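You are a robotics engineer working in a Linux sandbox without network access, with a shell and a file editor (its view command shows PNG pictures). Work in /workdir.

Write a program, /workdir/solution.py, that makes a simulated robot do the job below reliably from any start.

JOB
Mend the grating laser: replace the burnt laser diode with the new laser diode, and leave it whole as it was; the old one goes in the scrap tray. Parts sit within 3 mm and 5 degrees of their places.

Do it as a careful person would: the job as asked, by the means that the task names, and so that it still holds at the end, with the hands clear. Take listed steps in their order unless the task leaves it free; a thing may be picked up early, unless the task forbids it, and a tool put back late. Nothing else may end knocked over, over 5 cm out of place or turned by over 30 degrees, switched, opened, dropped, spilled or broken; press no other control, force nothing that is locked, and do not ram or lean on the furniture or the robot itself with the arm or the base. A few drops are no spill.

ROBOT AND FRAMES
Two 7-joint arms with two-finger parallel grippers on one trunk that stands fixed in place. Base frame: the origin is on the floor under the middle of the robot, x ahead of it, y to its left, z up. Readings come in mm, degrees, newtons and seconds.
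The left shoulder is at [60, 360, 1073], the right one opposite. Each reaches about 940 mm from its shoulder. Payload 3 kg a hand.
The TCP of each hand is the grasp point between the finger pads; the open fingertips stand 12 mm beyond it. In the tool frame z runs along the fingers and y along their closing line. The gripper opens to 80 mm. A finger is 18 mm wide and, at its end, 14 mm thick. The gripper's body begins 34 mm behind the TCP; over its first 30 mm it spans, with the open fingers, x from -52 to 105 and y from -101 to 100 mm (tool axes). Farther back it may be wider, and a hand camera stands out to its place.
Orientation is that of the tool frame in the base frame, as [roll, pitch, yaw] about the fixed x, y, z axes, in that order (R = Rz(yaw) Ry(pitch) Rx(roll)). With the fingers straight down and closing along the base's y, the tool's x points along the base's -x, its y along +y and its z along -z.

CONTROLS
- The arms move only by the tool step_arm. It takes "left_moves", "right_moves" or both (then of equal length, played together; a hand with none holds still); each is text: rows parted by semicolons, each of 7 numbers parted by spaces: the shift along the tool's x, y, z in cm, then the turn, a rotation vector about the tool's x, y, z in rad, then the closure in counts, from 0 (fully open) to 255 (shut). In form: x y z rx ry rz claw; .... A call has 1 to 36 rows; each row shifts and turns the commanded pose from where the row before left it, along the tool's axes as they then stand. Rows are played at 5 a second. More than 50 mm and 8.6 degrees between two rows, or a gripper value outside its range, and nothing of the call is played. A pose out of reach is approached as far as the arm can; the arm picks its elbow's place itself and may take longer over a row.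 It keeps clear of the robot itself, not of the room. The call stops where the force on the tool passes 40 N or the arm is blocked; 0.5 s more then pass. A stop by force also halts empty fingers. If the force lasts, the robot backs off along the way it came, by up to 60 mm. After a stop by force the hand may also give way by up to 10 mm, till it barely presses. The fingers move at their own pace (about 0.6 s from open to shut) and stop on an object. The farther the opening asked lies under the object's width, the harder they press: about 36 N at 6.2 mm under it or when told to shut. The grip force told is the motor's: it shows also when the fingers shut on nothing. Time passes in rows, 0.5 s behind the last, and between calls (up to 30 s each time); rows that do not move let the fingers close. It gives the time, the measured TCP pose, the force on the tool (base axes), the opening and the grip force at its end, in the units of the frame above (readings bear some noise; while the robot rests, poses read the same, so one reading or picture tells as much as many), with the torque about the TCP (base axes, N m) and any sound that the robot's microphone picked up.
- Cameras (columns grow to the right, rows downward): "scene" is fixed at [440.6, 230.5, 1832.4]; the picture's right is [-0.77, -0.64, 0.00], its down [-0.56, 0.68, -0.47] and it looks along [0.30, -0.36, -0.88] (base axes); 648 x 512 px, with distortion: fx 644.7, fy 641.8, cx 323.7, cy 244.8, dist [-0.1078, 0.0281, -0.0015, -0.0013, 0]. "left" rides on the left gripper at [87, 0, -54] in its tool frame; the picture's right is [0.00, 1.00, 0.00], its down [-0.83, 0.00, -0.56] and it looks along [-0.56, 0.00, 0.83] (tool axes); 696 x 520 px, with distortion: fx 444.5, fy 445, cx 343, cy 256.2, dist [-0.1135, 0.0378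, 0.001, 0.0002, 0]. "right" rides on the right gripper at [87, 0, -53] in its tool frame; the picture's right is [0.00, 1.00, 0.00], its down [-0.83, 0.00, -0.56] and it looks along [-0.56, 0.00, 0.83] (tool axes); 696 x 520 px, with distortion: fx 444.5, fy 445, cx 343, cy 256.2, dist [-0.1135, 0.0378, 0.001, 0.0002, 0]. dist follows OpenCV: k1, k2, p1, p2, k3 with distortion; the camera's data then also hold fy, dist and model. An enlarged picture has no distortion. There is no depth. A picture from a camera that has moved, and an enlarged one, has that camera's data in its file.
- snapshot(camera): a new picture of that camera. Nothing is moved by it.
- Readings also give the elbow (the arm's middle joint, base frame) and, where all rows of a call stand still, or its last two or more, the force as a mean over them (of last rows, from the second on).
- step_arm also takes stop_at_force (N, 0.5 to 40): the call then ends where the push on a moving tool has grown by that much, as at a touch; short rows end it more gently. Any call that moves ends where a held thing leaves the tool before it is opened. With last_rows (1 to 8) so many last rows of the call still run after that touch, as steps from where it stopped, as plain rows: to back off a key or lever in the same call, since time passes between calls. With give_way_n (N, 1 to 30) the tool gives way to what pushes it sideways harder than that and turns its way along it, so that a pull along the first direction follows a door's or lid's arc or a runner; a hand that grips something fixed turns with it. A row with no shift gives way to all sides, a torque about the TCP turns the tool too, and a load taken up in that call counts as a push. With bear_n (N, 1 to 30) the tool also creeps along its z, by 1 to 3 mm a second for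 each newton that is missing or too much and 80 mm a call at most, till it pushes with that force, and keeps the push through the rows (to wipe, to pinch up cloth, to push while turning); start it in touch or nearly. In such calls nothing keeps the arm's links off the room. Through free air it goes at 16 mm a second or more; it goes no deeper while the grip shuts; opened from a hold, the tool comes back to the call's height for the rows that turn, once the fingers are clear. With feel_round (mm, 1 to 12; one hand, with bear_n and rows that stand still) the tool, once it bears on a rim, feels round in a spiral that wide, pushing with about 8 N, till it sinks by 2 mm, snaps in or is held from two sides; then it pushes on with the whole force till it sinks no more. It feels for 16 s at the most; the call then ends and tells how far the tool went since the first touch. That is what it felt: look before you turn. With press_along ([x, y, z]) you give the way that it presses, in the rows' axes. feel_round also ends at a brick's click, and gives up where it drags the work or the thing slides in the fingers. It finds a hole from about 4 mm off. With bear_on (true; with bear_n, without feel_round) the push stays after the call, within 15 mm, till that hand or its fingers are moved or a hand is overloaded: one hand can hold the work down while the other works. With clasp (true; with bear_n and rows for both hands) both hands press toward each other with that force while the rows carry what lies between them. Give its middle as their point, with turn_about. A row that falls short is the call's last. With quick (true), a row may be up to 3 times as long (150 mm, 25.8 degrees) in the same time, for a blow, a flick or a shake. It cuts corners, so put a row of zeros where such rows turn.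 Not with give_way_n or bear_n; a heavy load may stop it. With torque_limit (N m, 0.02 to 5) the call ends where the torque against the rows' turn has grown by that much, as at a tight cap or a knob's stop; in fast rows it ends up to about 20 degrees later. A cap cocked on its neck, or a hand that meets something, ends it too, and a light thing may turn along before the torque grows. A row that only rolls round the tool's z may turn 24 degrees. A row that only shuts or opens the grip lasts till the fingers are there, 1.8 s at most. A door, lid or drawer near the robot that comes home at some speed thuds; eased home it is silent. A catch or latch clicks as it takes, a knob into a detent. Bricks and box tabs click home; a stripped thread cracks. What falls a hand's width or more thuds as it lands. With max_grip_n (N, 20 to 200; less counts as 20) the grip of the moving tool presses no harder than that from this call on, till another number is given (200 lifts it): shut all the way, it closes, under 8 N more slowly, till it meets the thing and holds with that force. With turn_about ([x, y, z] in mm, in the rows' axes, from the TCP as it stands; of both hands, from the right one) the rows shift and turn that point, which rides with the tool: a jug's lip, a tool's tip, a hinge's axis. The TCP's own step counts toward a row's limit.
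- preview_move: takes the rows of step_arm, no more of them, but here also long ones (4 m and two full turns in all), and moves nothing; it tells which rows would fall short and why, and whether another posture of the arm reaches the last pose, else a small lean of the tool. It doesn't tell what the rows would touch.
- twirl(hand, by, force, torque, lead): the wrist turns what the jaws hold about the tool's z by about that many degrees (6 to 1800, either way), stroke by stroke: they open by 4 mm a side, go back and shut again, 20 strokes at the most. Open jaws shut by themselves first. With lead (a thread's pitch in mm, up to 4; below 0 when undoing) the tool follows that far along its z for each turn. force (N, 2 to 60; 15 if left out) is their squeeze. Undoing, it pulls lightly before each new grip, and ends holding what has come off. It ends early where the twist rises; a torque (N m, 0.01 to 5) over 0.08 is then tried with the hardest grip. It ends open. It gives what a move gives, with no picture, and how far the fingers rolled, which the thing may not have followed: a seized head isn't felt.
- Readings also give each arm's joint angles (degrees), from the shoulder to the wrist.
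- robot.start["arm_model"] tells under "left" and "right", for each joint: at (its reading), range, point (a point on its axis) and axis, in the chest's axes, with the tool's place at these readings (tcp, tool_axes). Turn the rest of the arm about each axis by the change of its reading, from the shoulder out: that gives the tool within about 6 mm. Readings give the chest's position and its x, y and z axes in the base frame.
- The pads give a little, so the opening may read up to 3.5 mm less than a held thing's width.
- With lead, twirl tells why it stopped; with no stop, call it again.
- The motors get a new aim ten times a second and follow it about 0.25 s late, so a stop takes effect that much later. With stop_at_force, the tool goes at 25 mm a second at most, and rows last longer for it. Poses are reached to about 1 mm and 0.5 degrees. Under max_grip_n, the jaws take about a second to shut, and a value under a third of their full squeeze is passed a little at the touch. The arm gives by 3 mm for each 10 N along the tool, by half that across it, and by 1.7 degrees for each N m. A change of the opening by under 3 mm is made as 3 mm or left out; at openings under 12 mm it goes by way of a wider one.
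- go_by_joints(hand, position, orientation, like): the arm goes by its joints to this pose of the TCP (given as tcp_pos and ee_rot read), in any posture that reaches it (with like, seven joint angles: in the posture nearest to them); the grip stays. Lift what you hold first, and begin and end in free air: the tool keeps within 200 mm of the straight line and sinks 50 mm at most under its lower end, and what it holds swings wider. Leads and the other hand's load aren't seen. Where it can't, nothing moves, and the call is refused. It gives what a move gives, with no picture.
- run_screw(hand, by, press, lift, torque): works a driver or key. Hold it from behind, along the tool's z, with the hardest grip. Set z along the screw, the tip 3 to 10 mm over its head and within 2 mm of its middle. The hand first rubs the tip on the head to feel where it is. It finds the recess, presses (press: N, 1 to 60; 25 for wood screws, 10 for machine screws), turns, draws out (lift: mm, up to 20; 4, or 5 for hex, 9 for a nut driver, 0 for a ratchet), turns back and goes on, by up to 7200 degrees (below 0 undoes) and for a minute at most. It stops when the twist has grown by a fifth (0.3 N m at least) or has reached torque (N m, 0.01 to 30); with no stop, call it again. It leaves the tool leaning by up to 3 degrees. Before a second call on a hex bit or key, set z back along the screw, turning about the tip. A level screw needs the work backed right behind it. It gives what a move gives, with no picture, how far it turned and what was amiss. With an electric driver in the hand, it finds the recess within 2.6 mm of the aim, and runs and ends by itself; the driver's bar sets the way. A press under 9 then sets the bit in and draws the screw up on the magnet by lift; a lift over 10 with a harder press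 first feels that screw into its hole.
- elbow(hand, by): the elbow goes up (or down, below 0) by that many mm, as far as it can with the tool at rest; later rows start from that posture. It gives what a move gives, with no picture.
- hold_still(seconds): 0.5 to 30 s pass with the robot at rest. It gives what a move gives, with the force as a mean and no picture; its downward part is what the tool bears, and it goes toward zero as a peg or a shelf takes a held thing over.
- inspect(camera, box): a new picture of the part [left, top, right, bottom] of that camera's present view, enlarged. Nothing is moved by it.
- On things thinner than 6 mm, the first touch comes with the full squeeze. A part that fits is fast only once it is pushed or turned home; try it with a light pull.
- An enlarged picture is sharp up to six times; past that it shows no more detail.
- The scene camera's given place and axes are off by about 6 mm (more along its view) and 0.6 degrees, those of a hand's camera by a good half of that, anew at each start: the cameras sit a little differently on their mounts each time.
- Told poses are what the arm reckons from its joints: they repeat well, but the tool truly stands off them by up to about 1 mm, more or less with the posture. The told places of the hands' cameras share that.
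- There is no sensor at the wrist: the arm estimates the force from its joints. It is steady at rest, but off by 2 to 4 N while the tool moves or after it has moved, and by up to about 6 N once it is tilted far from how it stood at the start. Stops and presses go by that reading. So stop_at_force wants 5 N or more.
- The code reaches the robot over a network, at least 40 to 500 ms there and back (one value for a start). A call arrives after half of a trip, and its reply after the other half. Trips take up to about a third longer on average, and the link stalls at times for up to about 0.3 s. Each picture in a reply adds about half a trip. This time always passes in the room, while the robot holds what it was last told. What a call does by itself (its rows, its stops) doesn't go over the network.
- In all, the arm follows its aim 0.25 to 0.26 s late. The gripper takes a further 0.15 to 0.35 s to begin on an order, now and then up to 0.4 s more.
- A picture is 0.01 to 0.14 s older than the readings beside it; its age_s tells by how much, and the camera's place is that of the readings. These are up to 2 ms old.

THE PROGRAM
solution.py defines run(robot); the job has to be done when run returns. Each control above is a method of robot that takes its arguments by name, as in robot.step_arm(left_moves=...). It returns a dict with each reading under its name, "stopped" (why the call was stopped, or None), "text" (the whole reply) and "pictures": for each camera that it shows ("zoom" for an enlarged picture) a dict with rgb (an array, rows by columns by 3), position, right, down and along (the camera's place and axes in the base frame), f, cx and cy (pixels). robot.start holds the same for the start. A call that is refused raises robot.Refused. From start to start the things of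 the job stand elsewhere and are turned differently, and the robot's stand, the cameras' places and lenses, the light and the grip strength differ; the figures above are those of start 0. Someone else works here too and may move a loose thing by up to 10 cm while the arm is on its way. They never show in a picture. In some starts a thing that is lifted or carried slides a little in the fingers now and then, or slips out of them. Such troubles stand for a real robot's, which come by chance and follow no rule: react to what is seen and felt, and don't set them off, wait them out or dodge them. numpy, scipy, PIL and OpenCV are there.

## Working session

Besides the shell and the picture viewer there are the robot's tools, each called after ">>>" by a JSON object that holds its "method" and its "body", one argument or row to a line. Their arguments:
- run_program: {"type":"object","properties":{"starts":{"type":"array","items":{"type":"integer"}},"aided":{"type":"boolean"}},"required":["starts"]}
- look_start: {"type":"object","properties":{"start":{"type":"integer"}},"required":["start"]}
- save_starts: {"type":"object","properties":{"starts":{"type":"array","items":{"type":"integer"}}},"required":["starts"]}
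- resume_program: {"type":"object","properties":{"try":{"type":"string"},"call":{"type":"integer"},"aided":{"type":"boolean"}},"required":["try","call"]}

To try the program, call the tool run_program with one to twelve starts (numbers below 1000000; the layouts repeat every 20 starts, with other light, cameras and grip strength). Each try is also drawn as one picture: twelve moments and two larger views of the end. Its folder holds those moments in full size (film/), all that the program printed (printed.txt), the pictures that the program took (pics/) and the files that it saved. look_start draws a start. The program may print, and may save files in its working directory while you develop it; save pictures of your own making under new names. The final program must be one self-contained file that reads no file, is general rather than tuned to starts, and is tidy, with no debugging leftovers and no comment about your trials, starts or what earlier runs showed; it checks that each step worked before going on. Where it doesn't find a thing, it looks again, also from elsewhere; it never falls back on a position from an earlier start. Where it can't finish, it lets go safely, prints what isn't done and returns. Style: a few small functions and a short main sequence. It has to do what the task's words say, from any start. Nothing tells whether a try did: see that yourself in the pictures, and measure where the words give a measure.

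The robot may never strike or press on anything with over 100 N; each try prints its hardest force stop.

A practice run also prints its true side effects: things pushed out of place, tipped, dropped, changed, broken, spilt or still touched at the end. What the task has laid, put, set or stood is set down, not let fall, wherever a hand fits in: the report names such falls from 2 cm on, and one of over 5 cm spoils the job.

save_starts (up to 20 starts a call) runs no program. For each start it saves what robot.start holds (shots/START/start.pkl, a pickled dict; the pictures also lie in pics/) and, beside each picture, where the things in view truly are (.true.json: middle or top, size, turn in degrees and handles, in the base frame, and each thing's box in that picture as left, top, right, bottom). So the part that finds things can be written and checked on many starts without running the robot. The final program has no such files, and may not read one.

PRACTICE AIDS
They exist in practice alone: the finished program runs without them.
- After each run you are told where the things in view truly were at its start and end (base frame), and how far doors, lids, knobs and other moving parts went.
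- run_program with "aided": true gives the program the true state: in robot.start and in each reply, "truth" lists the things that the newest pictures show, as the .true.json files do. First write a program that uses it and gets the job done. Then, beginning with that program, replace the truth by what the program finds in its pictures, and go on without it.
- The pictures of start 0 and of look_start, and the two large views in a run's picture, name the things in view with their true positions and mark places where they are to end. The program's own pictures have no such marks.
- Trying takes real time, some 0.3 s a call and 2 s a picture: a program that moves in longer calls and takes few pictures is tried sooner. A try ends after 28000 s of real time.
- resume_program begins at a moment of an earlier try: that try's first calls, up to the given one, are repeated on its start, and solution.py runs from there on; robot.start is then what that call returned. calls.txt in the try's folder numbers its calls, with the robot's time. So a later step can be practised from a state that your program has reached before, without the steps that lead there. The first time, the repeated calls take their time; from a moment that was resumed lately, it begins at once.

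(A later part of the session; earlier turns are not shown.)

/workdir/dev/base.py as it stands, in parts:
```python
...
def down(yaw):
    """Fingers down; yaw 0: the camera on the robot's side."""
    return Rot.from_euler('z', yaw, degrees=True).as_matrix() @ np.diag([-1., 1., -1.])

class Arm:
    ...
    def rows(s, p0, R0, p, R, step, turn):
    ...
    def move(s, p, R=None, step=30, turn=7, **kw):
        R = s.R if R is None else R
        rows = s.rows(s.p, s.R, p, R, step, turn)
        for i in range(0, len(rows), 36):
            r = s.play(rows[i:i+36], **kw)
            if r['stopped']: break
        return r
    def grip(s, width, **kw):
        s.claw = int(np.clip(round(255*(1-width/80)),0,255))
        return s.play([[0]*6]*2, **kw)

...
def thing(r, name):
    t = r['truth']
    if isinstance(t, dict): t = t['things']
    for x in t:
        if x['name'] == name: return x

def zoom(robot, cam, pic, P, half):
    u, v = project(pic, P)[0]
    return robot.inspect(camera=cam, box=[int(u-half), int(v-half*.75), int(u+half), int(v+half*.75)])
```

View /workdir/runs/002_start0/pics/001_zoom.png

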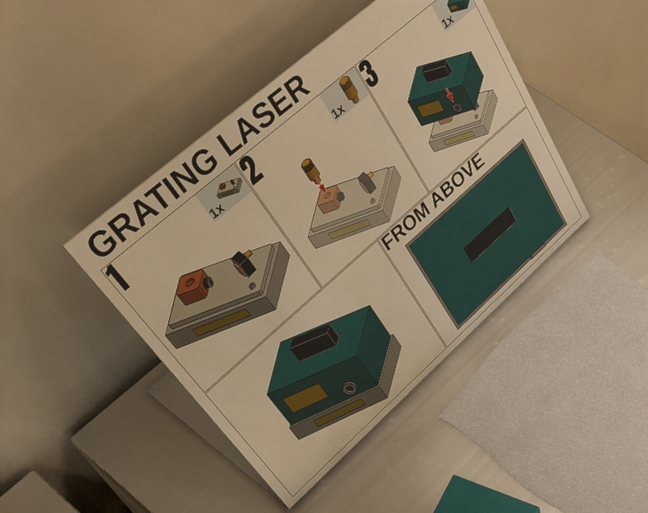

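View /workdir/runs/002_start0/pics/002_zoom.png

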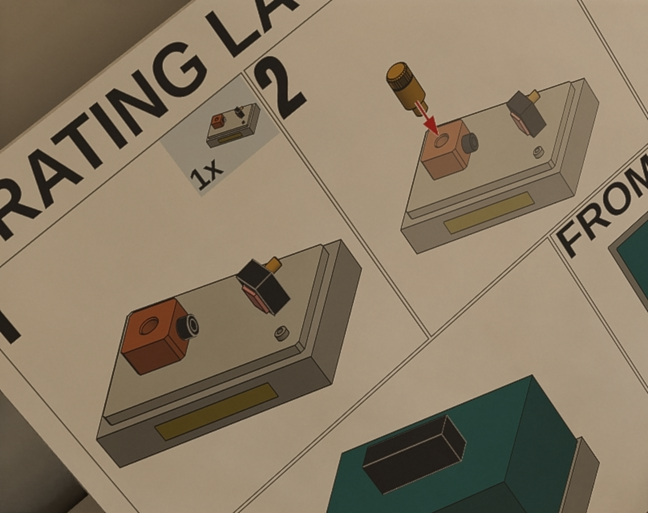

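View /workdir/runs/002_start0/film.png

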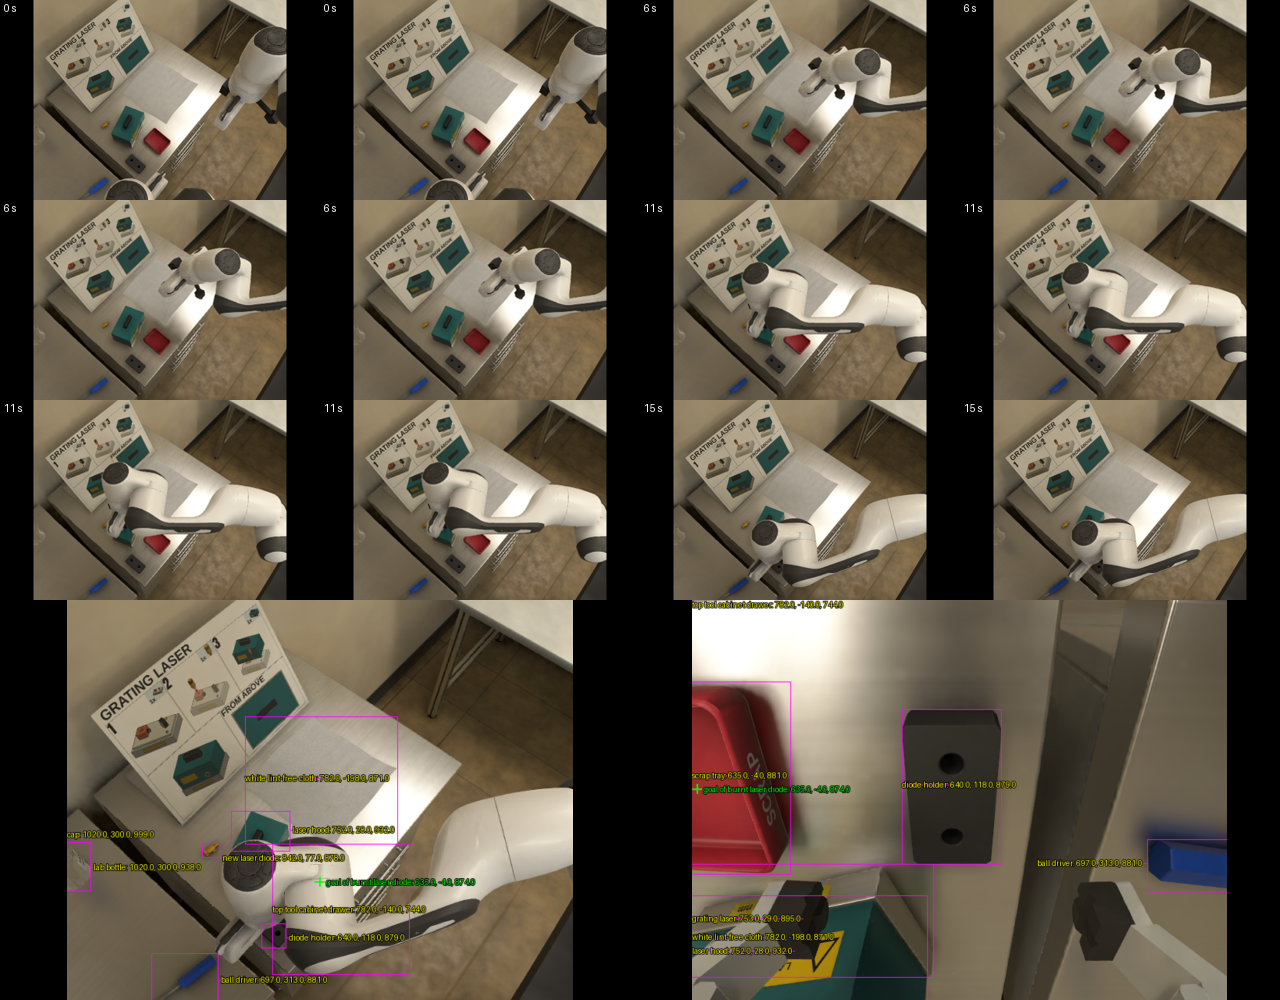

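```bash
cd /workdir; cat >> dev/base.py <<'EOF'

def look(robot, cam, P=None, half=None):
    r = robot.snapshot(camera=cam)
    if P is not None:
        r = zoom(robot, cam, r['pictures'][cam], P, half)
    return r
def lean(yaw, tilt):
    return down(yaw)@Rot.from_euler('y', -tilt, degrees=True).as_matrix()
EOF
cat dev/base.py > solution.py; cat >> solution.py <<'EOF'

def run(robot):
    a = Arm(robot, 'right'); b = Arm(robot,'left')
    hood = thing(robot.start, 'laser hood'); d = thing(robot.start, 'new laser diode'); ho = thing(robot.start,'diode holder')
    b.move([450,420,1200], down(0))
    c = np.array(hood['centre'])
    r = a.move([c[0]-30,c[1],1040], down(0))
    look(robot,'right')
    look(robot,'right',d['centre'],58)
    look(robot,'right',c,150)
    R = down(hood['yaw'])
    print(robot.preview_move(right_moves='; '.join(' '.join('%.4f'%v for v in r)+' 0' for r in a.rows(a.p,a.R,[c[0],c[1],1010],R,1000,20)))['text'])
    R = down(hood['yaw']+180)
    print(robot.preview_move(right_moves='; '.join(' '.join('%.4f'%v for v in r)+' 0' for r in a.rows(a.p,a.R,[c[0],c[1],1010],R,1000,20)))['text'])
    R = down(hood['yaw']+180)
    a.move([c[0],c[1],1010],R)
    a.grip(45)
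    look(robot,'right')
    a.move([c[0],c[1],968],R,step=8,stop_at_force=10)
    r = a.grip(0)
    print(r['text'])
    look(robot,'right')
    r = a.move(a.p+[0,0,10],R,step=2)
    print(r['text'])
    r = a.move(a.p+[0,0,60],R,step=10)
    print(robot.hold_still(seconds=1)['text'])
    a.move([740,-200,1030],R)
    r = a.move([740,-200,940],R,step=5,stop_at_force=8)
    a.grip(60)
    a.move([740,-200,1030],R)
    r = look(robot,'scene',c,60)
    print(r['truth'])
    a.move([c[0]-20,c[1],1000],down(0))
    r = look(robot,'right')
    print(r['truth'])
    look(robot,'right',[c[0],c[1],900],170)
    o = thing(r,'burnt laser diode')
    look(robot,'right',o['centre'],70)
    a.move([c[0]-20,c[1]+20,950],lean(0,20))
    look(robot,'right')
    look(robot,'right',o['centre'],90)
    look(robot,'right',d['centre'],70)
EOF
```

```text
(no output)
```

>>> {"method": "run_program", "body": {
  "starts": [0],
  "aided": true
}}

```text
start 0: the program ran to its end; ended at 50 s after 36 calls; force stops 0; side effects: none; picture: runs/003_start0/film.png
truly, at the start (base frame, mm): grating laser middle [753.0, 29.0, 895.0], turned -72.0 degrees; laser hood middle [752.0, 28.0, 932.0], turned -72.0 degrees; new laser diode middle [842.0, 77.0, 878.0], turned 173.0 degrees; ecdl scrap top [635.0, -4.0, 874.0], turned 178.0 degrees; diode holder middle [640.0, 118.0, 879.0], turned -90.0 degrees; ball driver middle [697.0, 313.0, 881.0], turned 80.0 degrees; scrap tray middle [635.0, -4.0, 881.0], turned 178.0 degrees
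truly, at the end (base frame, mm): grating laser middle [753.0, 29.0, 895.0], turned -72.0 degrees; laser hood middle [737.0, -198.0, 909.0], turned -72.0 degrees; new laser diode middle [842.0, 77.0, 878.0], turned 173.0 degrees; burnt laser diode middle [744.0, 56.0, 924.0], turned -72.0 degrees; ecdl scrap top [635.0, -4.0, 874.0], turned 178.0 degrees; scrap tray middle [635.0, -4.0, 881.0], turned 178.0 degrees; diode holder middle [640.0, 118.0, 879.0], turned -90.0 degrees; ball driver middle [697.0, 313.0, 881.0], turned 80.0 degrees; white lint-free cloth middle [782.0, -198.0, 870.0], its own corners [[665.0, -329.0, 874.0], [904.0, -317.0, 871.0], [894.0, -75.0, 871.0], [655.0, -87.0, 871.0]], 100% lying open; top tool cabinet drawer middle [782.0, -140.0, 744.0], slid to 0.0 (shut 0.0, open 445.0); laser leaflet middle [1028.0, -130.0, 1003.0], turned -89.0 degrees; lab bottle middle [1020.0, 300.0, 938.0], turned 0.0 degrees; cap middle [1020.0, 300.0, 999.0], turned 0.0 degrees; second tool cabinet drawer middle [782.0, -140.0, 609.0], slid to 0.0 (shut 0.0, open 445.0)
truly, parts that move: top tool cabinet drawer slides from 0 (shut) to 445 (open) mm: 0 at the start, 0 to 0 on the way, 0 at the end; second tool cabinet drawer slides from 0 (shut) to 445 (open) mm: 0 at the start, 0 to 0 on the way, 0 at the end
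}]
right t 42.8 p [ 731.8   27.7 1001.2] [179.9, 0.1, -179.9] F [-0.8 -0.2 -0.3] w 59.8 stop None J [26.5, 49.9, 6.5, 53.2, -5.1, 77.0, 31.7]
[{'name': 'grating laser', 'centre': [753.0, 29.0, 895.0], 'size': [132.0, 84.0, 50.0], 'yaw': -72.0, 'tilt': 0, 'foot_top_z': [870.0, 920.0]}, {'name': 'laser hood', 'centre': [737.0, -198.0, 909.0], 'size': [127.0, 82.0, 77.0], 'yaw': -72.0, 'tilt': 0, 'foot_top_z': [871.0, 948.0]}, {'name': 'new laser diode', 'centre': [842.0, 77.0, 878.0], 'size': [16.0, 16.0, 35.0], 'yaw': 173.0, 'tilt': 90, 'foot_top_z': [867.0, 889.0]}, {'name': 'burnt laser diode', 'centre': [744.0, 56.0, 924.0], 'size': [16.0, 16.0, 35.0], 'yaw': -72.0, 'tilt': 4, 'foot_top_z': [906.0, 942.0]}, {'name': 'ecdl scrap', 'top': [635.0, -4.0, 874.0], 'size': [84.0, 64.0], 'yaw': 178.0}, {'name': 'scrap tray', 'centre': [635.0, -4.0, 881.0], 'size': [90.0, 70.0, 22.0], 'yaw': 178.0, 'tilt': 0, 'foot_top_z': [870.0, 892.0]}, {'name': 'diode holder', 'centre': [640.0, 118.0, 879.0], 'size': [38.0, 72.0, 18.0], 'yaw': -90.0, 'tilt': 0, 'foot_top_z': [870.0, 888.0]}, {'name': 'white lint-free cloth', 'centre': [782.0, -198.0, 870.0], 'corners': [[894.0, -75.0, 871.0], [655.0, -87.0, 871.0], [665.0, -329.0, 874.0], [904.0, -317.0, 871.0]], 'top_z': 874.0, 'own_corners': [[665.0, -329.0, 874.0], [904.0, -317.0, 871.0], [894.0, -75.0, 871.0], [655.0, -87.0, 871.0]], 'lies_open': 1.0}, {'name': 'ball driver', 'centre': [697.0, 313.0, 881.0], 'size': [170.0, 22.0, 22.0], 'yaw': 80.0, 'tilt': 11, 'foot_top_z': [868.0, 894.0]}, {'name': 'top tool cabinet drawer', 'centre': [782.0, -140.0, 744.0], 'handles': [[550.0, -140.0, 761.0]], 'moves': 'slides', 'axis': [-1.0, 0.0, 0.0], 'now': 0.0, 'shut_open': [0.0, 445.0]}, {'name': 'laser leaflet', 'centre': [1028.0, -130.0, 1003.0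], 'size': [420.0, 193.0, 265.0], 'yaw': -89.0, 'tilt': 0, 'foot_top_z': [870.0, 1135.0]}, {'name': 'cap', 'centre': [1020.0, 300.0, 999.0], 'size': [47.0, 47.0, 26.0], 'yaw': 0.0, 'tilt': 0, 'foot_top_z': [986.0, 1012.0]}, {'name': 'lab bottle', 'centre': [1020.0, 300.0, 938.0], 'size': [70.0, 70.0, 136.0], 'yaw': 0.0, 'tilt': 0, 'foot_top_z': [870.0, 1006.0]}, {'name': 'second tool cabinet drawer', 'centre': [782.0, -140.0, 609.0], 'handles': [[550.0, -140.0, 625.0]], 'moves': 'slides', 'axis': [-1.0, 0.0, 0.0], 'now': 0.0, 'shut_open': [0.0, 445.0]}]
right t 47.2 p [731.5  49.4 950.5] [179.8, 20.2, 179.7] F [-1.5  1.4  2.5] w 59.8 stop None J [32.8, 41.9, 0.1, 79.6, -16.1, 42.4, 43.5]
```

```bash
cd /workdir; cut -c1-260 runs/003_start0/printed.txt | grep -v "^left_\|^chest\|^\[{" | head -70; ls runs/003_start0/pics/*.png
cat > dev/mont.py <<'EOF'
import sys, cv2, numpy as np, glob, os
def mont(files, out, cols=3, w=640, h=480):
    ims=[]
    for f in files:
        im=cv2.imread(f) if isinstance(f,str) else f
        s=min(w/im.shape[1],h/im.shape[0]); im=cv2.resize(im,None,fx=s,fy=s,interpolation=cv2.INTER_AREA if s<1 else cv2.INTER_CUBIC)
        c=np.zeros((h,w,3),np.uint8); c[:im.shape[0],:im.shape[1]]=im
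        if isinstance(f,str):
            p=f.split('/'); cv2.putText(c,(p[-3][:16]+' ' if len(p)>2 else '')+p[-1][:-4],(5,16),0,.5,(0,255,0),1)
        ims.append(c)
    while len(ims)%cols: ims.append(np.zeros((h,w,3),np.uint8))
    cv2.imwrite(out,np.vstack([np.hstack(ims[i:i+cols]) for i in range(0,len(ims),cols)]))
if __name__=='__main__':
    out,cols,w=sys.argv[1],int(sys.argv[2]),int(sys.argv[3])
    mont(sys.argv[4:],out,cols,w,w*3//4)
EOF
python3 dev/mont.py pics/a.png 3 640 $(ls runs/003_start0/pics/*.png | grep -v 000_ | head -9); python3 dev/mont.py pics/b.png 3 640 $(ls runs/003_start0/pics/*.png | grep -v 000_ | tail -n +10)
```

```text
left t 2.2 p [ 449.9  420.1 1200.1] [-179.9, 0.1, 179.9] F [-1.4 -1.  -0.4] w 79.9 stop None J [-1.1, -30.1, -6.1, 129.2, -2.9, 80.7, -5.9]
right t 5.6 p [ 721.5   28.6 1040. ] [-180.0, 0.0, -179.9] F [-1.1  1.3 -0.1] w 79.9 stop None J [25.1, 47.1, 9.9, 52.7, -7.3, 80.6, 33.1]
every row is in reach
every row is in reach
right t 13.3 p [ 752.    27.6 1009.3] [-179.9, 0.1, -72.1] F [-1.2  0.   1. ] w 79.9 stop None J [23.4, 64.4, 20.6, 27.5, -18.4, 89.6, -75.1]
right t 15.1 p [ 752.1   27.4 1009.1] [-179.9, 0.1, -72.3] F [-1.1  0.   0.8] w 45.0 stop None J [23.4, 64.3, 20.6, 27.6, -18.4, 89.5, -75.0]
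right t 18.2 p [751.6  27.9 967.5] [-180.0, 0.0, -71.8] F [-2.1  1.3  0.7] w 45.0 stop None J [20.1, 60.1, 21.9, 42.3, -19.2, 80.1, -73.3]
right t 20.1 p [752.3  27.9 968. ] [-179.9, 0.0, -71.9] F [-0.3  1.6 -0.1] w 13.7 stop None J [20.1, 60.1, 21.9, 42.3, -19.2, 79.9, -73.2]
t: 20.1
right_tcp_pos: [752.3, 27.9, 968.0]
right_ee_rot: [-179.9, 0.0, -71.9]
right_force: [-0.3, 1.6, -0.1]
right_mean force: [-1.04, 1.47, 0.27]
right_wrist_torque: [-0.17, -0.33, -0.09]
right_grip_width: 13.7
right_grip_force: 36.5
right_joint angles: [20.1, 60.1, 21.9, 42.3, -19.2, 79.9, -73.2]
right_elbow: [343.1, -223.8, 1164.0]
right joints allow a turn about the tool's z of: [200.0, -140.0]
right t 22.7 p [752.3  27.8 977.3] [-180.0, 0.0, -71.8] F [-2.7  2.1 -1.9] w 13.7 stop None J [20.6, 60.6, 21.8, 39.8, -19.1, 81.9, -73.7]
t: 22.7
right_tcp_pos: [752.3, 27.8, 977.3]
right_ee_rot: [-180.0, 0.0, -71.8]
right_force: [-2.7, 2.1, -1.9]
right_wrist_torque: [-0.26, -0.33, -0.08]
right_grip_width: 13.7
right_grip_force: 35.9
right_joint angles: [20.6, 60.6, 21.8, 39.8, -19.1, 81.9, -73.7]
right_elbow: [342.1, -220.9, 1161.1]
right joints allow a turn about the tool's z of: [200.0, -140.0]
right t 24.5 p [ 751.1   27.4 1008.4] [179.9, -0.2, -71.8] F [-0.7  1.5 -2.6] w 13.7 stop None J [23.9, 65.1, 20.2, 26.0, -18.4, 90.4, -75.6]
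t: 26.4
right_tcp_pos: [751.0, 27.4, 1008.3]
right_ee_rot: [179.8, -0.1, -71.9]
right_force: [-0.7, 1.6, -2.6]
right_mean force: [-0.63, 1.55, -2.66]
right_wrist_torque: [-0.28, -0.11, 0.06]
right_grip_width: 13.7
right_grip_force: 36.1
right_joint angles: [23.9, 65.1, 20.1, 26.1, -18.3, 90.4, -75.4]
right_elbow: [340.1, -205.1, 1136.0]
right t 29.1 p [ 739.2 -200.1 1030.3] [-180.0, 0.0, -72.4] F [-0.4  1.5 -2. ] w 13.7 stop None J [-4.1, 30.4, 22.3, 84.1, -12.0, 67.9, -87.8]
right t 34.0 p [ 738.6 -199.9  946. ] [179.9, -0.2, -71.9] F [ 0.   1.6 -1.1] w 13.7 stop stopped in row 19 (right hand): the force on the tool changed by as much as was asked; the commanded pose now lies on the row's line, as far along as the tool got J [-3.6
right t 36.1 p [ 738.9 -200.   947. ] [179.8, 0.0, -72.0] F [0.  1.  1.2] w 59.8 stop None J [-3.7, 35.1, 21.0, 89.0, -14.0, 58.6, -86.9]
right t 37.6 p [ 740.2 -200.9 1029.1] [179.8, 0.0, -72.0] F [-0.4  0.  -0.3] w 59.8 stop None J [-4.0, 30.7, 22.1, 83.6, -11.9, 68.2, -88.3]
right t 42.8 p [ 731.8   27.7 1001.2] [179.9, 0.1, -179.9] F [-0.8 -0.2 -0.3] w 59.8 stop None J [26.5, 49.9, 6.5, 53.2, -5.1, 77.0, 31.7]
right t 47.2 p [731.5  49.4 950.5] [179.8, 20.2, 179.7] F [-1.5  1.4  2.5] w 59.8 stop None J [32.8, 41.9, 0.1, 79.6, -16.1, 42.4, 43.5]
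runs/003_start0/pics/000_left.png
runs/003_start0/pics/000_right.png
runs/003_start0/pics/000_scene.png
runs/003_start0/pics/004_right.png
runs/003_start0/pics/005_right.png
runs/003_start0/pics/006_zoom.png
runs/003_start0/pics/007_right.png
runs/003_start0/pics/008_zoom.png
runs/003_start0/pics/014_right.png
runs/003_start0/pics/018_right.png
runs/003_start0/pics/028_scene.png
runs/003_start0/pics/029_zoom.png
runs/003_start0/pics/031_right.png
runs/003_start0/pics/033_right.png
runs/003_start0/pics/034_zoom.png
runs/003_start0/pics/035_right.png
runs/003_start0/pics/036_zoom.png
runs/003_start0/pics/038_right.png
runs/003_start0/pics/039_right.png
runs/003_start0/pics/041_zoom.png
runs/003_start0/pics/042_right.png
runs/003_start0/pics/043_zoom.png
```

View /workdir/pics/a.png

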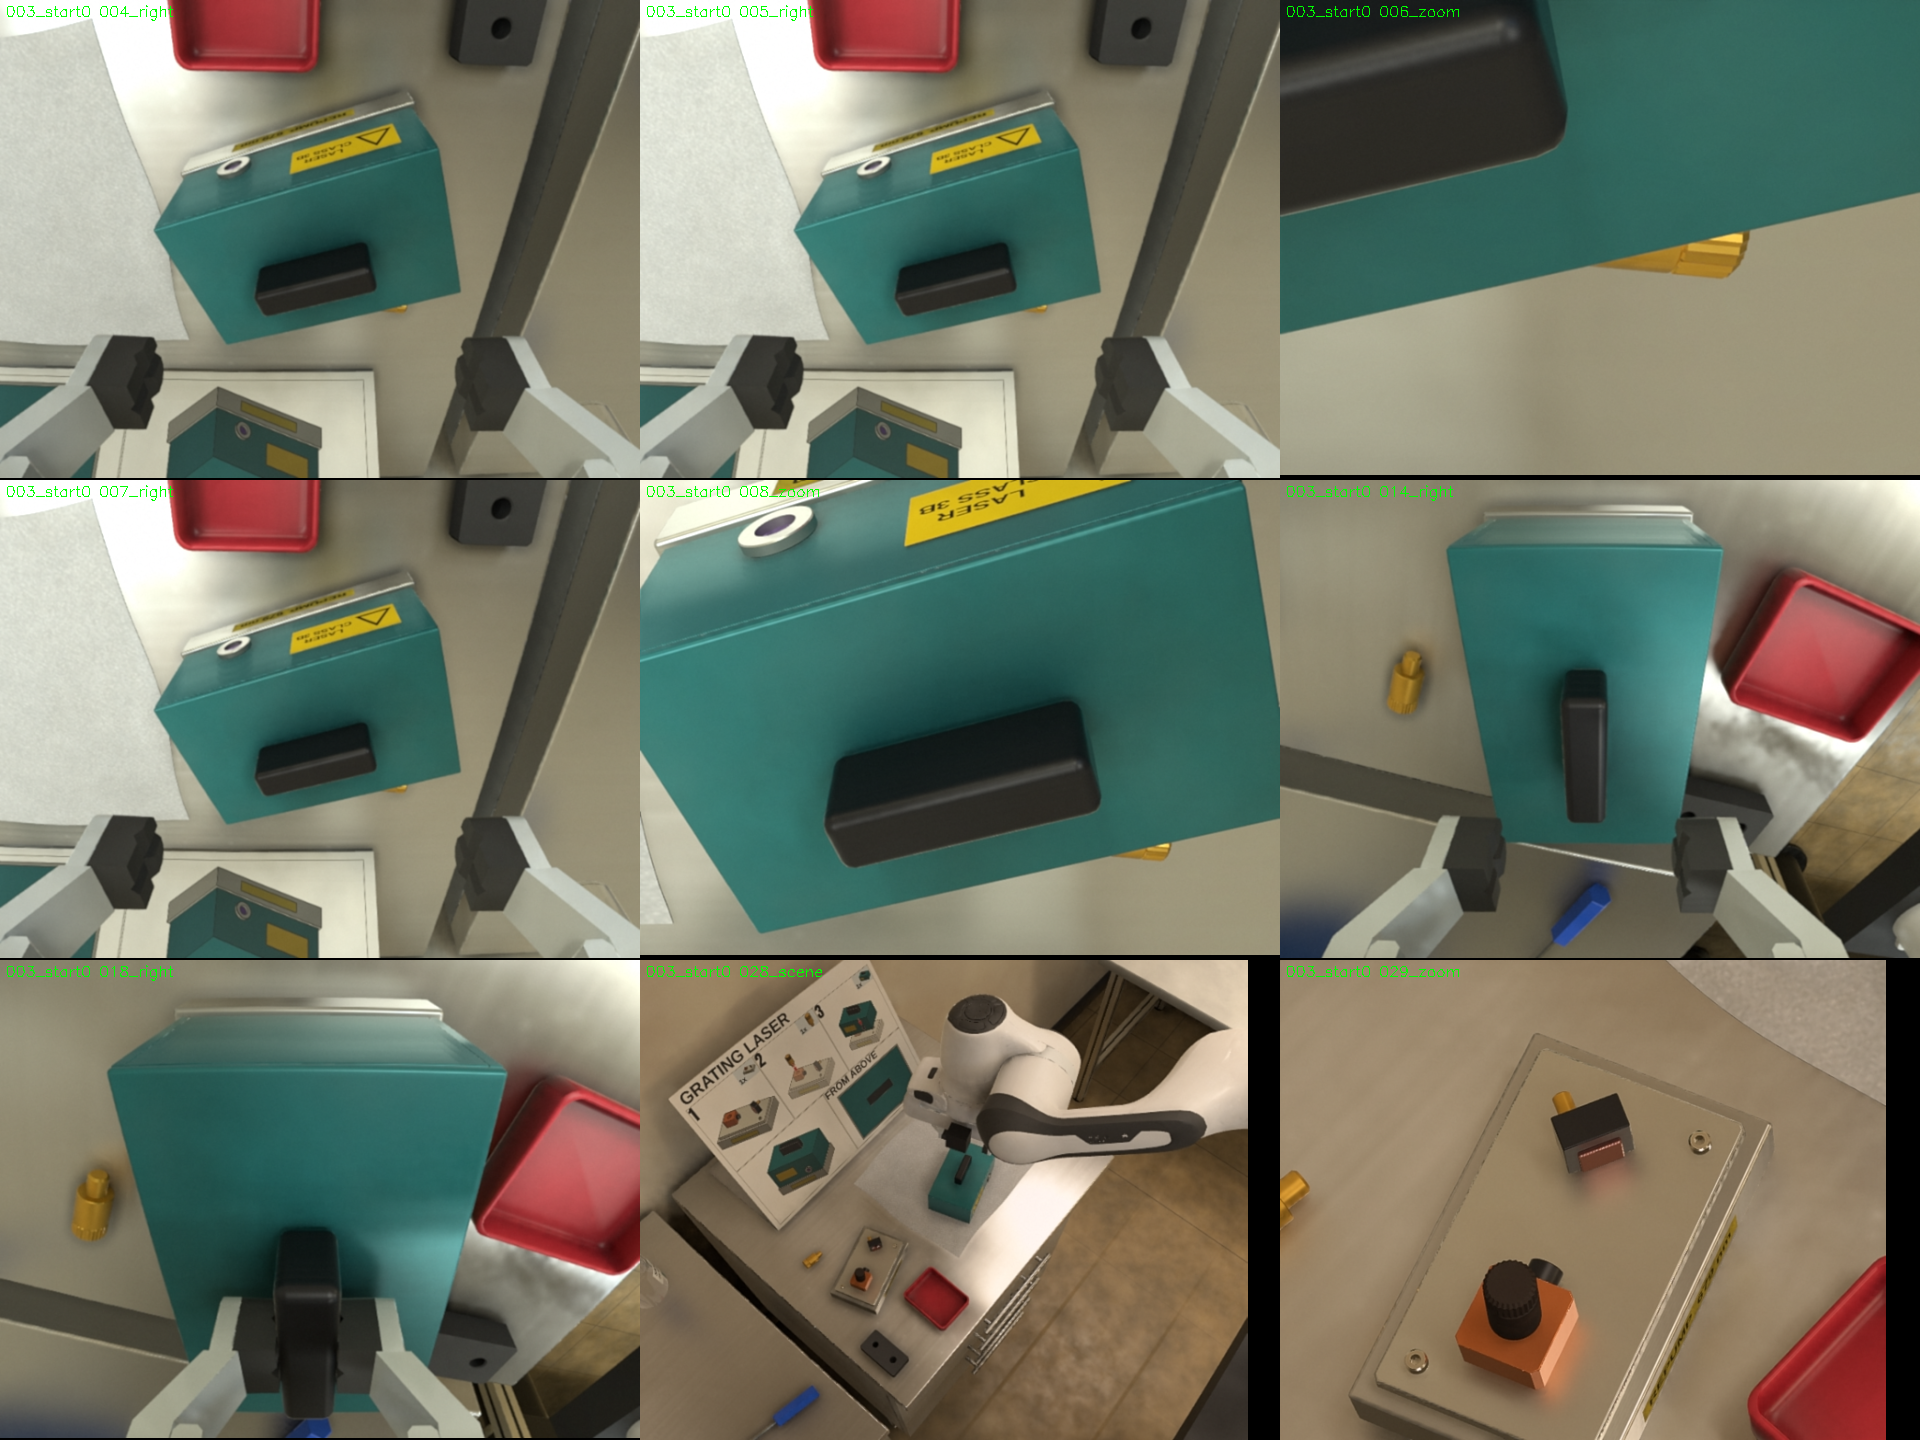

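View /workdir/pics/b.png

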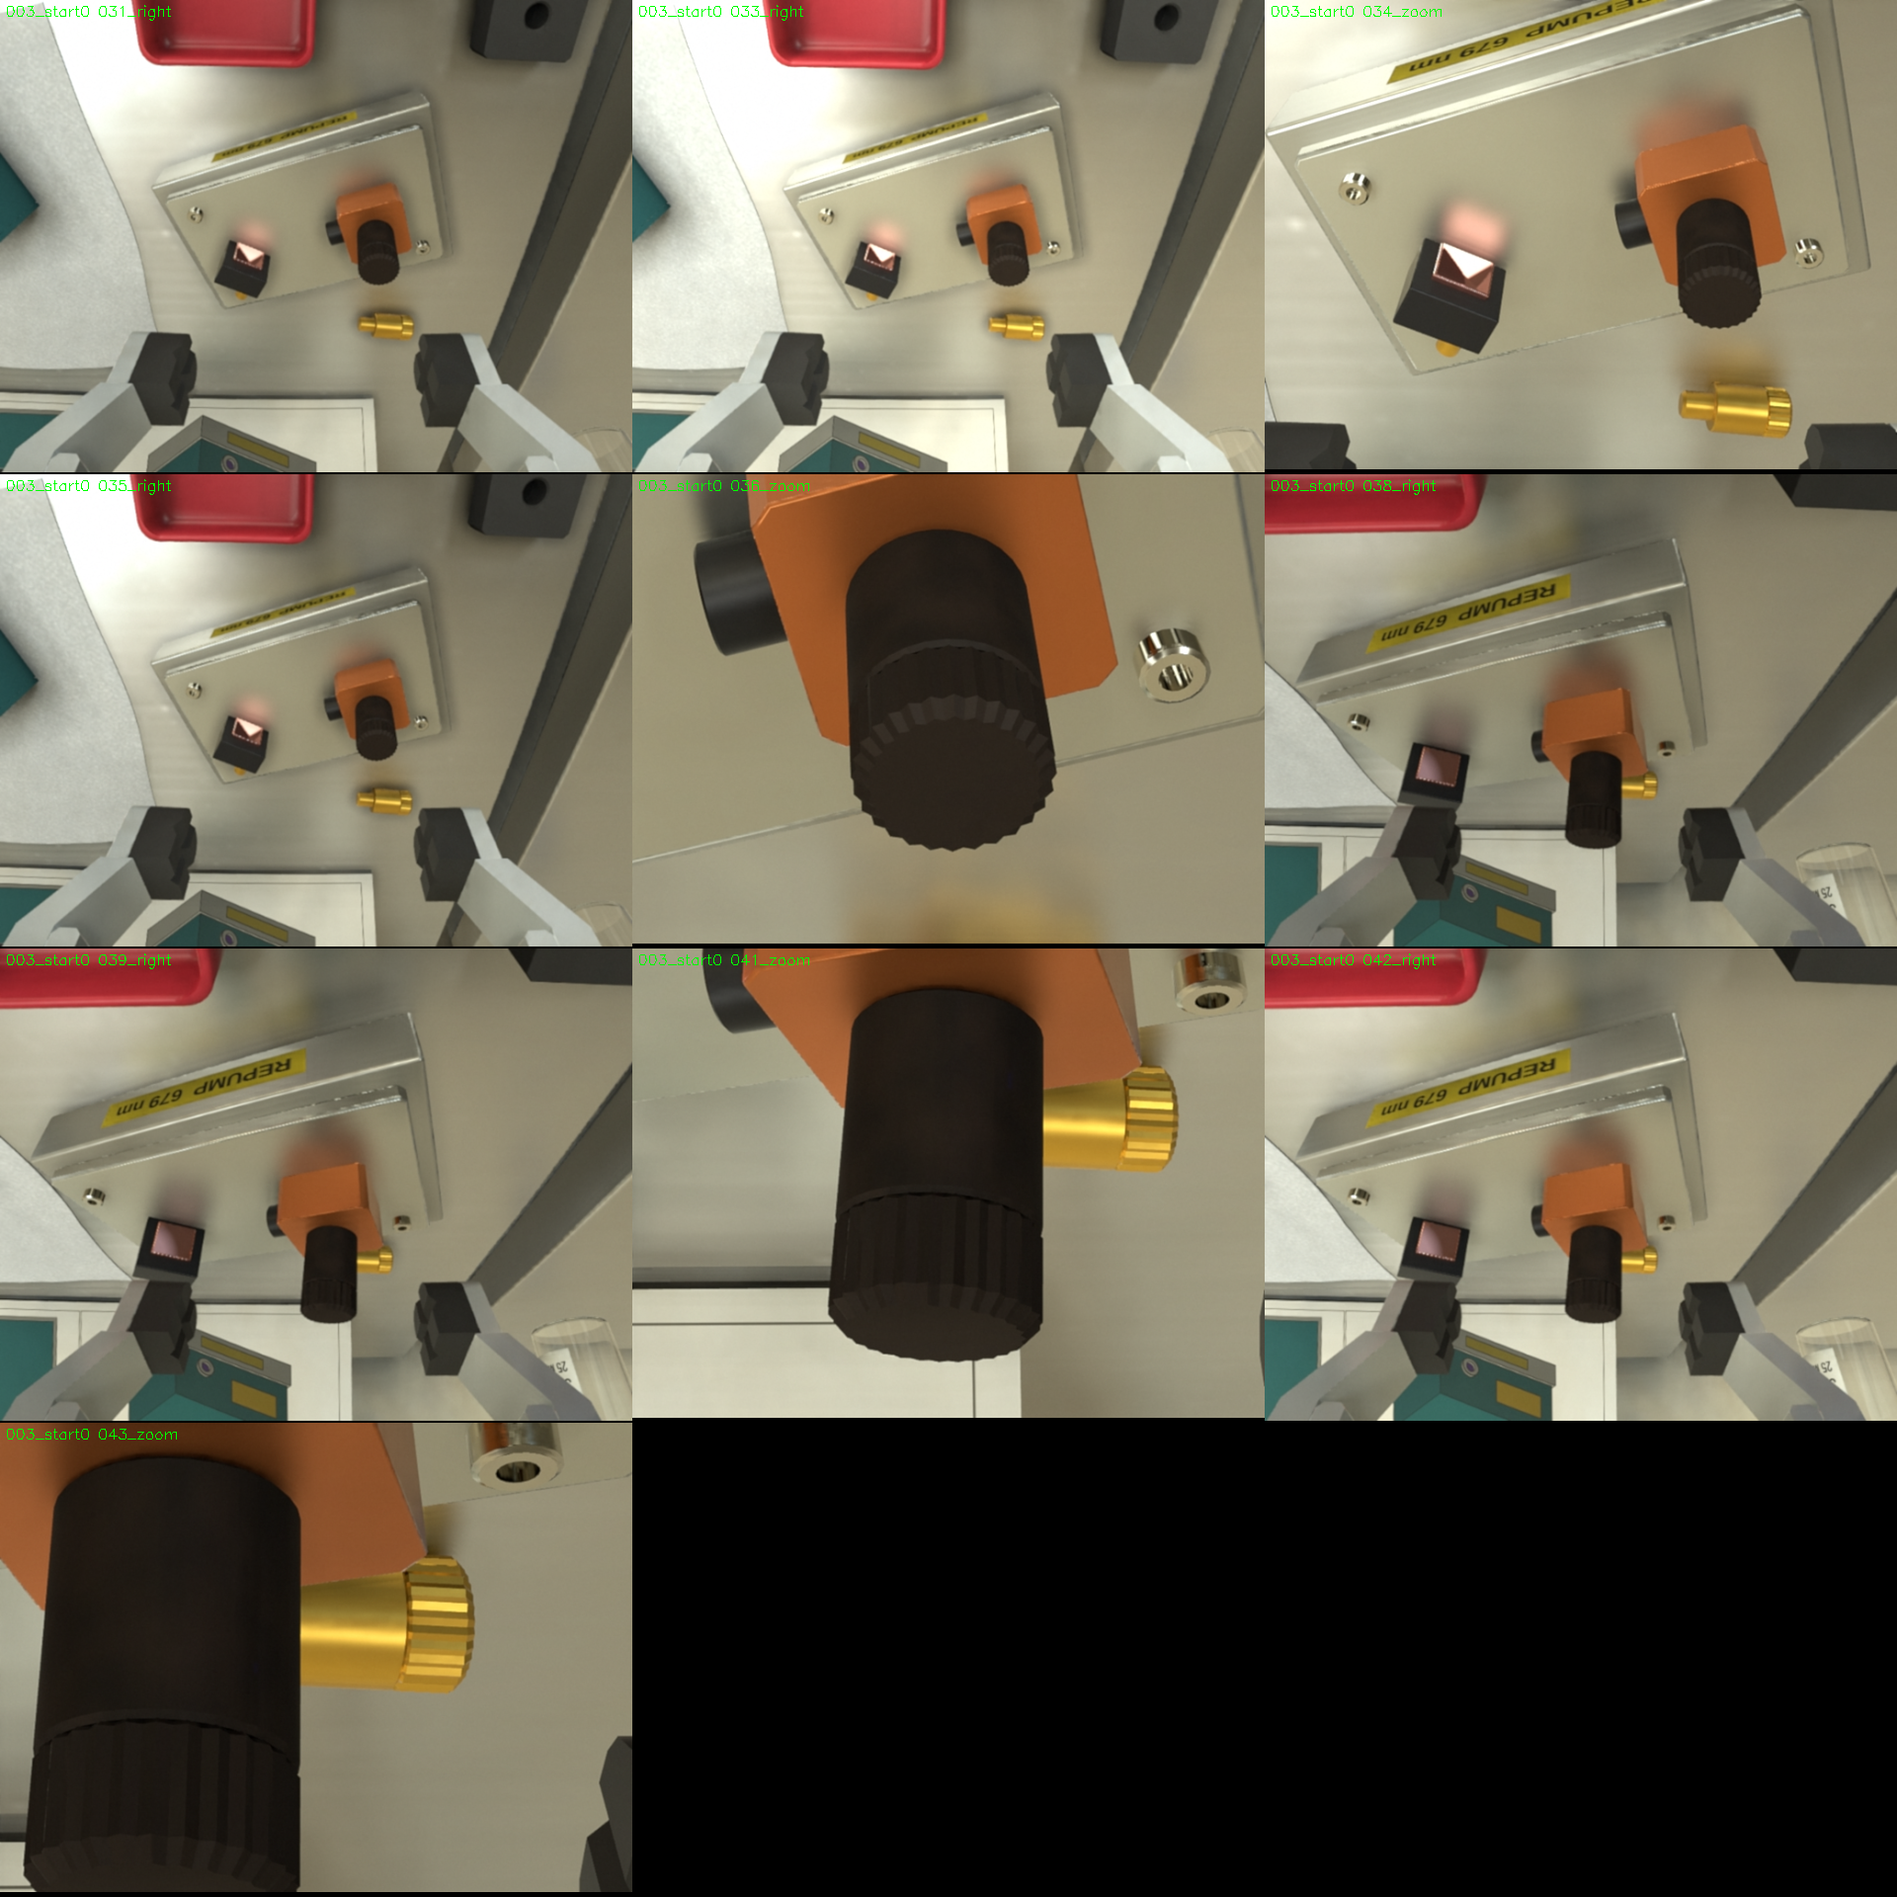

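```bash
cd /workdir; cat dev/base.py > solution.py; cat >> solution.py <<'EOF'

def aim(target, cam_pos, xhint):
    """tool pose whose camera at cam_pos looks at target"""
    al = np.asarray(target,float)-cam_pos; al/=np.linalg.norm(al)
    dn = np.asarray(xhint,float); dn = dn-al*(dn@al); dn/=np.linalg.norm(dn)
    rt = np.cross(dn, al)
    C = np.array([[0,1,0],[-.8274,0,-.5616],[-.5616,0,.8274]]).T
    R = np.stack([rt,dn,al],1)@C.T
    return np.asarray(cam_pos,float)-R@[87,0,-54], R

def run(robot):
    a = Arm(robot, 'right'); b = Arm(robot,'left')
    hood = thing(robot.start, 'laser hood'); d = thing(robot.start, 'new laser diode'); ho = thing(robot.start,'diode holder')
    a.move([520,-150,1100], down(0)); a.grip(30)
    p,R = aim([500,-150,1140],np.array([500,250,1140.]),[0,0,1])
    b.move([500,300,1200], down(-90))
    b.move(p,R)
    r = look(robot,'left'); robot.inspect(camera='left',box=[200,160,500,385])
    r = look(robot,'left',a.p,60)
    a.move([520,-150,1100], down(90))
    look(robot,'left',a.p+[0,0,60],150)
    a.move([520,-150,1100], down(-80))
    look(robot,'left',a.p+[0,0,60],150)
    b.move([500,300,1200], down(-90))
    b.move([450,420,1200], down(0))
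    c = np.array(hood['centre'])
    R = lean(hood['yaw']+180,20)
    a.move([c[0]-60,c[1]-60,1040],R)
    a.move([c[0],c[1],1010],R)
    a.grip(45)
    a.move([c[0],c[1],969],R,step=8,stop_at_force=10)
    r = a.grip(0)
    r = a.move(a.p+[0,0,62],R,step=6)
    a.move([740,-200,1030],R)
    r = a.move([740,-200,940],R,step=5,stop_at_force=8)
    a.grip(40)
    a.move([740,-200,1030],R)
    a.move([c[0]-20,c[1],1000],down(0))
    r = look(robot,'right')
    o = thing(r,'burnt laser diode'); print(o)
    look(robot,'right',o['centre'],70)
    o = np.array(o['centre'])
    R = lean(30,20)
    a.move(o+[0,0,50],R)
    a.move(o+[0,0,14],R,step=5,stop_at_force=10)
    r=a.grip(0); print(r['text'])
    look(robot,'right')
    for i in range(4):
        r = a.move(a.p+[0,0,3],R,step=1); print(thing(r,'burnt laser diode'))
    r = a.move(a.p+[0,0,25],R,step=5)
    look(robot,'right',o,90)
    a.move([635,-4,940],R)
    r=a.move([635,-4,895],R,step=3,stop_at_force=6)
    a.grip(35)
    a.move([635,-4,980],R)
    a.move([o[0]+15,o[1]+8,960],down(30))
    look(robot,'right',o,70)
    a.move([o[0]-10,o[1]-10,960],lean(30,10))
    r=look(robot,'right',o,70)
    print(thing(r,'burnt laser diode'))
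EOF
```

```text
(no output)
```

>>> {"method": "run_program", "body": {
  "starts": [0],
  "aided": true
}}

```text
start 0: the program crashed; ended at 53 s after 29 calls; force stops 0; side effects: none; picture: runs/004_start0/film.png
truly, at the start (base frame, mm): grating laser middle [753.0, 29.0, 895.0], turned -72.0 degrees; laser hood middle [752.0, 28.0, 932.0], turned -72.0 degrees; new laser diode middle [842.0, 77.0, 878.0], turned 173.0 degrees; ecdl scrap top [635.0, -4.0, 874.0], turned 178.0 degrees; diode holder middle [640.0, 118.0, 879.0], turned -90.0 degrees; ball driver middle [697.0, 313.0, 881.0], turned 80.0 degrees; scrap tray middle [635.0, -4.0, 881.0], turned 178.0 degrees
truly, at the end (base frame, mm): grating laser middle [753.0, 29.0, 895.0], turned -72.0 degrees; laser hood middle [752.0, 28.0, 932.0], turned -72.0 degrees; new laser diode middle [842.0, 77.0, 878.0], turned 173.0 degrees; scrap tray middle [635.0, -4.0, 881.0], turned 178.0 degrees; diode holder middle [640.0, 118.0, 879.0], turned -90.0 degrees; white lint-free cloth middle [782.0, -198.0, 871.0], its own corners [[665.0, -329.0, 874.0], [904.0, -317.0, 871.0], [894.0, -75.0, 871.0], [655.0, -87.0, 871.0]], 100% lying open; ball driver middle [697.0, 313.0, 881.0], turned 80.0 degrees; top tool cabinet drawer middle [782.0, -140.0, 744.0], slid to 0.0 (shut 0.0, open 445.0); laser leaflet middle [1028.0, -130.0, 1003.0], turned -89.0 degrees; cap middle [1020.0, 300.0, 999.0], turned 0.0 degrees; lab bottle middle [1020.0, 300.0, 938.0], turned 0.0 degrees; second tool cabinet drawer middle [782.0, -140.0, 609.0], slid to 0.0 (shut 0.0, open 445.0)
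truly, parts that move: top tool cabinet drawer slides from 0 (shut) to 445 (open) mm: 0 at the start, 0 to 0 on the way, 0 at the end; second tool cabinet drawer slides from 0 (shut) to 445 (open) mm: 0 at the start, 0 to 0 on the way, 0 at the end
 [179.5, 0.0, 99.7] F [-1.6  2.3  1.6] w 30.2 stop None J [10.3, -8.9, 13.6, 124.2, 2.1, 64.0, 103.1]
left t 26.3 p [ 500.3  299.6 1200.1] [179.9, 0.0, 90.1] F [-0.2 -0.6  0.7] w 79.9 stop None J [16.4, -21.3, -7.2, 121.8, -2.7, 79.2, -79.7]
left t 29.9 p [ 450.3  419.9 1199.6] [180.0, 0.2, -179.8] F [-0.3 -0.9  0.2] w 79.9 stop None J [-4.7, -30.0, -3.2, 129.4, -1.6, 80.4, -7.0]
right t 34.0 p [ 577.4 -109.3 1078.2] [-171.9, 5.4, 42.6] F [0.4 0.9 0.3] w 30.2 stop None J [-103.8, -96.9, 55.6, 97.8, 91.9, 134.5, 118.6]
right t 35.9 p [ 578.1 -108.2 1077.4] [-172.0, 5.4, 42.5] F [0.4 0.3 1.2] w 30.2 stop None J [-103.8, -96.9, 55.7, 97.7, 92.0, 134.4, 118.8]
right t 37.5 p [ 578.1 -108.2 1077.4] [-172.0, 5.4, 42.6] F [0.3 0.2 1.1] w 45.0 stop None J [-103.8, -96.9, 55.7, 97.7, 92.0, 134.4, 118.7]
right t 38.7 p [ 578.1 -108.3 1077.4] [-172.0, 5.4, 42.5] F [0.3 0.1 1. ] w 45.0 stop None J [-103.8, -96.9, 55.7, 97.7, 92.0, 134.4, 118.7]
right t 40.3 p [ 578.1 -108.2 1077.4] [-172.0, 5.4, 42.5] F [0.4 0.2 0.9] w 0.0 stop None J [-103.8, -96.9, 55.7, 97.7, 92.0, 134.4, 118.7]
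right t 41.5 p [ 578.1 -108.3 1077.4] [-172.0, 5.4, 42.5] F [0.2 0.3 0.9] w 0.0 stop None J [-103.8, -96.9, 55.7, 97.7, 92.0, 134.4, 118.7]
right t 42.5 p [ 578.1 -108.2 1077.4] [-172.0, 5.4, 42.6] F [0.3 0.2 0.9] w 0.0 stop None J [-103.8, -96.9, 55.7, 97.7, 92.0, 134.4, 118.7]
right t 43.5 p [ 578.3 -110.3 1077.2] [-171.9, 5.4, 42.6] F [0.3 1.3 1. ] w 0.0 stop None J [-103.3, -96.1, 56.5, 97.9, 91.0, 133.6, 118.4]
right t 44.6 p [ 578.2 -110.3 1077.2] [-172.0, 5.4, 42.5] F [0.  1.3 1.2] w 0.0 stop None J [-103.3, -96.2, 56.5, 97.9, 91.0, 133.6, 118.4]
right t 46.3 p [ 578.3 -110.3 1077.2] [-171.9, 5.9, 42.6] F [-0.3  0.9  1.3] w 40.0 stop None J [-103.5, -96.0, 56.5, 97.4, 90.7, 133.8, 118.5]
right t 47.4 p [ 578.3 -112.  1077. ] [-172.0, 5.9, 42.0] F [-0.4  1.1  1.4] w 40.0 stop None J [-105.2, -98.5, 54.2, 97.6, 93.4, 136.3, 118.9]
right t 52.3 p [ 731.4   29.6 1000.5] [-179.8, 0.0, -179.5] F [-1.8  0.1  0.3] w 40.0 stop None J [-121.2, -83.0, 79.3, 47.8, 91.7, 102.6, 10.0]
None
Traceback (most recent call last):
  File "solution.py", line 110, in run
    look(robot,'right',o['centre'],70)
                       ~^^^^^^^^^^
TypeError: 'NoneType' object is not subscriptable
```

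```bash
cd /workdir; ls runs/004_start0/pics/*.png | xargs -n1 basename | tr '\n' ' '; head -8 runs/004_start0/printed.txt | cut -c1-200; python3 dev/mont.py pics/a.png 3 640 $(ls runs/004_start0/pics/*.png | grep -v 000_ | grep "zoom\|left" | sed -n '1p;2p;4p;6p;7p;8p')
```

```text
000_left.png 000_right.png 000_scene.png 006_left.png 007_zoom.png 008_left.png 009_zoom.png 012_left.png 013_zoom.png 016_left.png 017_zoom.png 036_right.png right t 1.8 p [ 520.2 -150.1 1100.4] [179.9, 0.0, -180.0] F [-2.6  1.5 -0.2] w 79.9 stop None J [16.5, -8.4, 7.6, 123.7, 1.3, 64.6, 23.5]
right t 3.7 p [ 520.1 -150.  1100.3] [-180.0, 0.0, -180.0] F [-2.4  1.6 -0.5] w 30.2 stop None J [16.5, -8.5, 7.7, 123.8, 1.3, 64.5, 23.5]
left t 7.1 p [ 500.4  299.8 1199.7] [-179.9, 0.3, 90.0] F [ 0.2 -0.1  0.4] w 79.9 stop None J [16.3, -21.2, -7.3, 121.8, -2.3, 79.2, -80.1]
left t 9.9 p [ 500.5  157.3 1180.7] [179.9, 55.5, 90.0] F [-0.6  1.1  1.2] w 79.9 stop None J [29.4, -20.6, -19.0, 133.8, 54.3, 65.2, -103.2]
right t 15.8 p [ 520.1 -149.9 1100.3] [179.9, 0.0, -89.9] F [-0.7  0.6  0. ] w 30.2 stop None J [21.7, -8.3, 2.8, 123.7, 0.5, 64.8, -65.9]
right t 22.7 p [ 520.3 -150.3 1100.1] [179.5, 0.0, 99.7] F [-1.6  2.3  1.6] w 30.2 stop None J [10.3, -8.9, 13.6, 124.2, 2.1, 64.0, 103.1]
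left t 26.3 p [ 500.3  299.6 1200.1] [179.9, 0.0, 90.1] F [-0.2 -0.6  0.7] w 79.9 stop None J [16.4, -21.3, -7.2, 121.8, -2.7, 79.2, -79.7]
left t 29.9 p [ 450.3  419.9 1199.6] [180.0, 0.2, -179.8] F [-0.3 -0.9  0.2] w 79.9 stop None J [-4.7, -30.0, -3.2, 129.4, -1.6, 80.4, -7.0]
```

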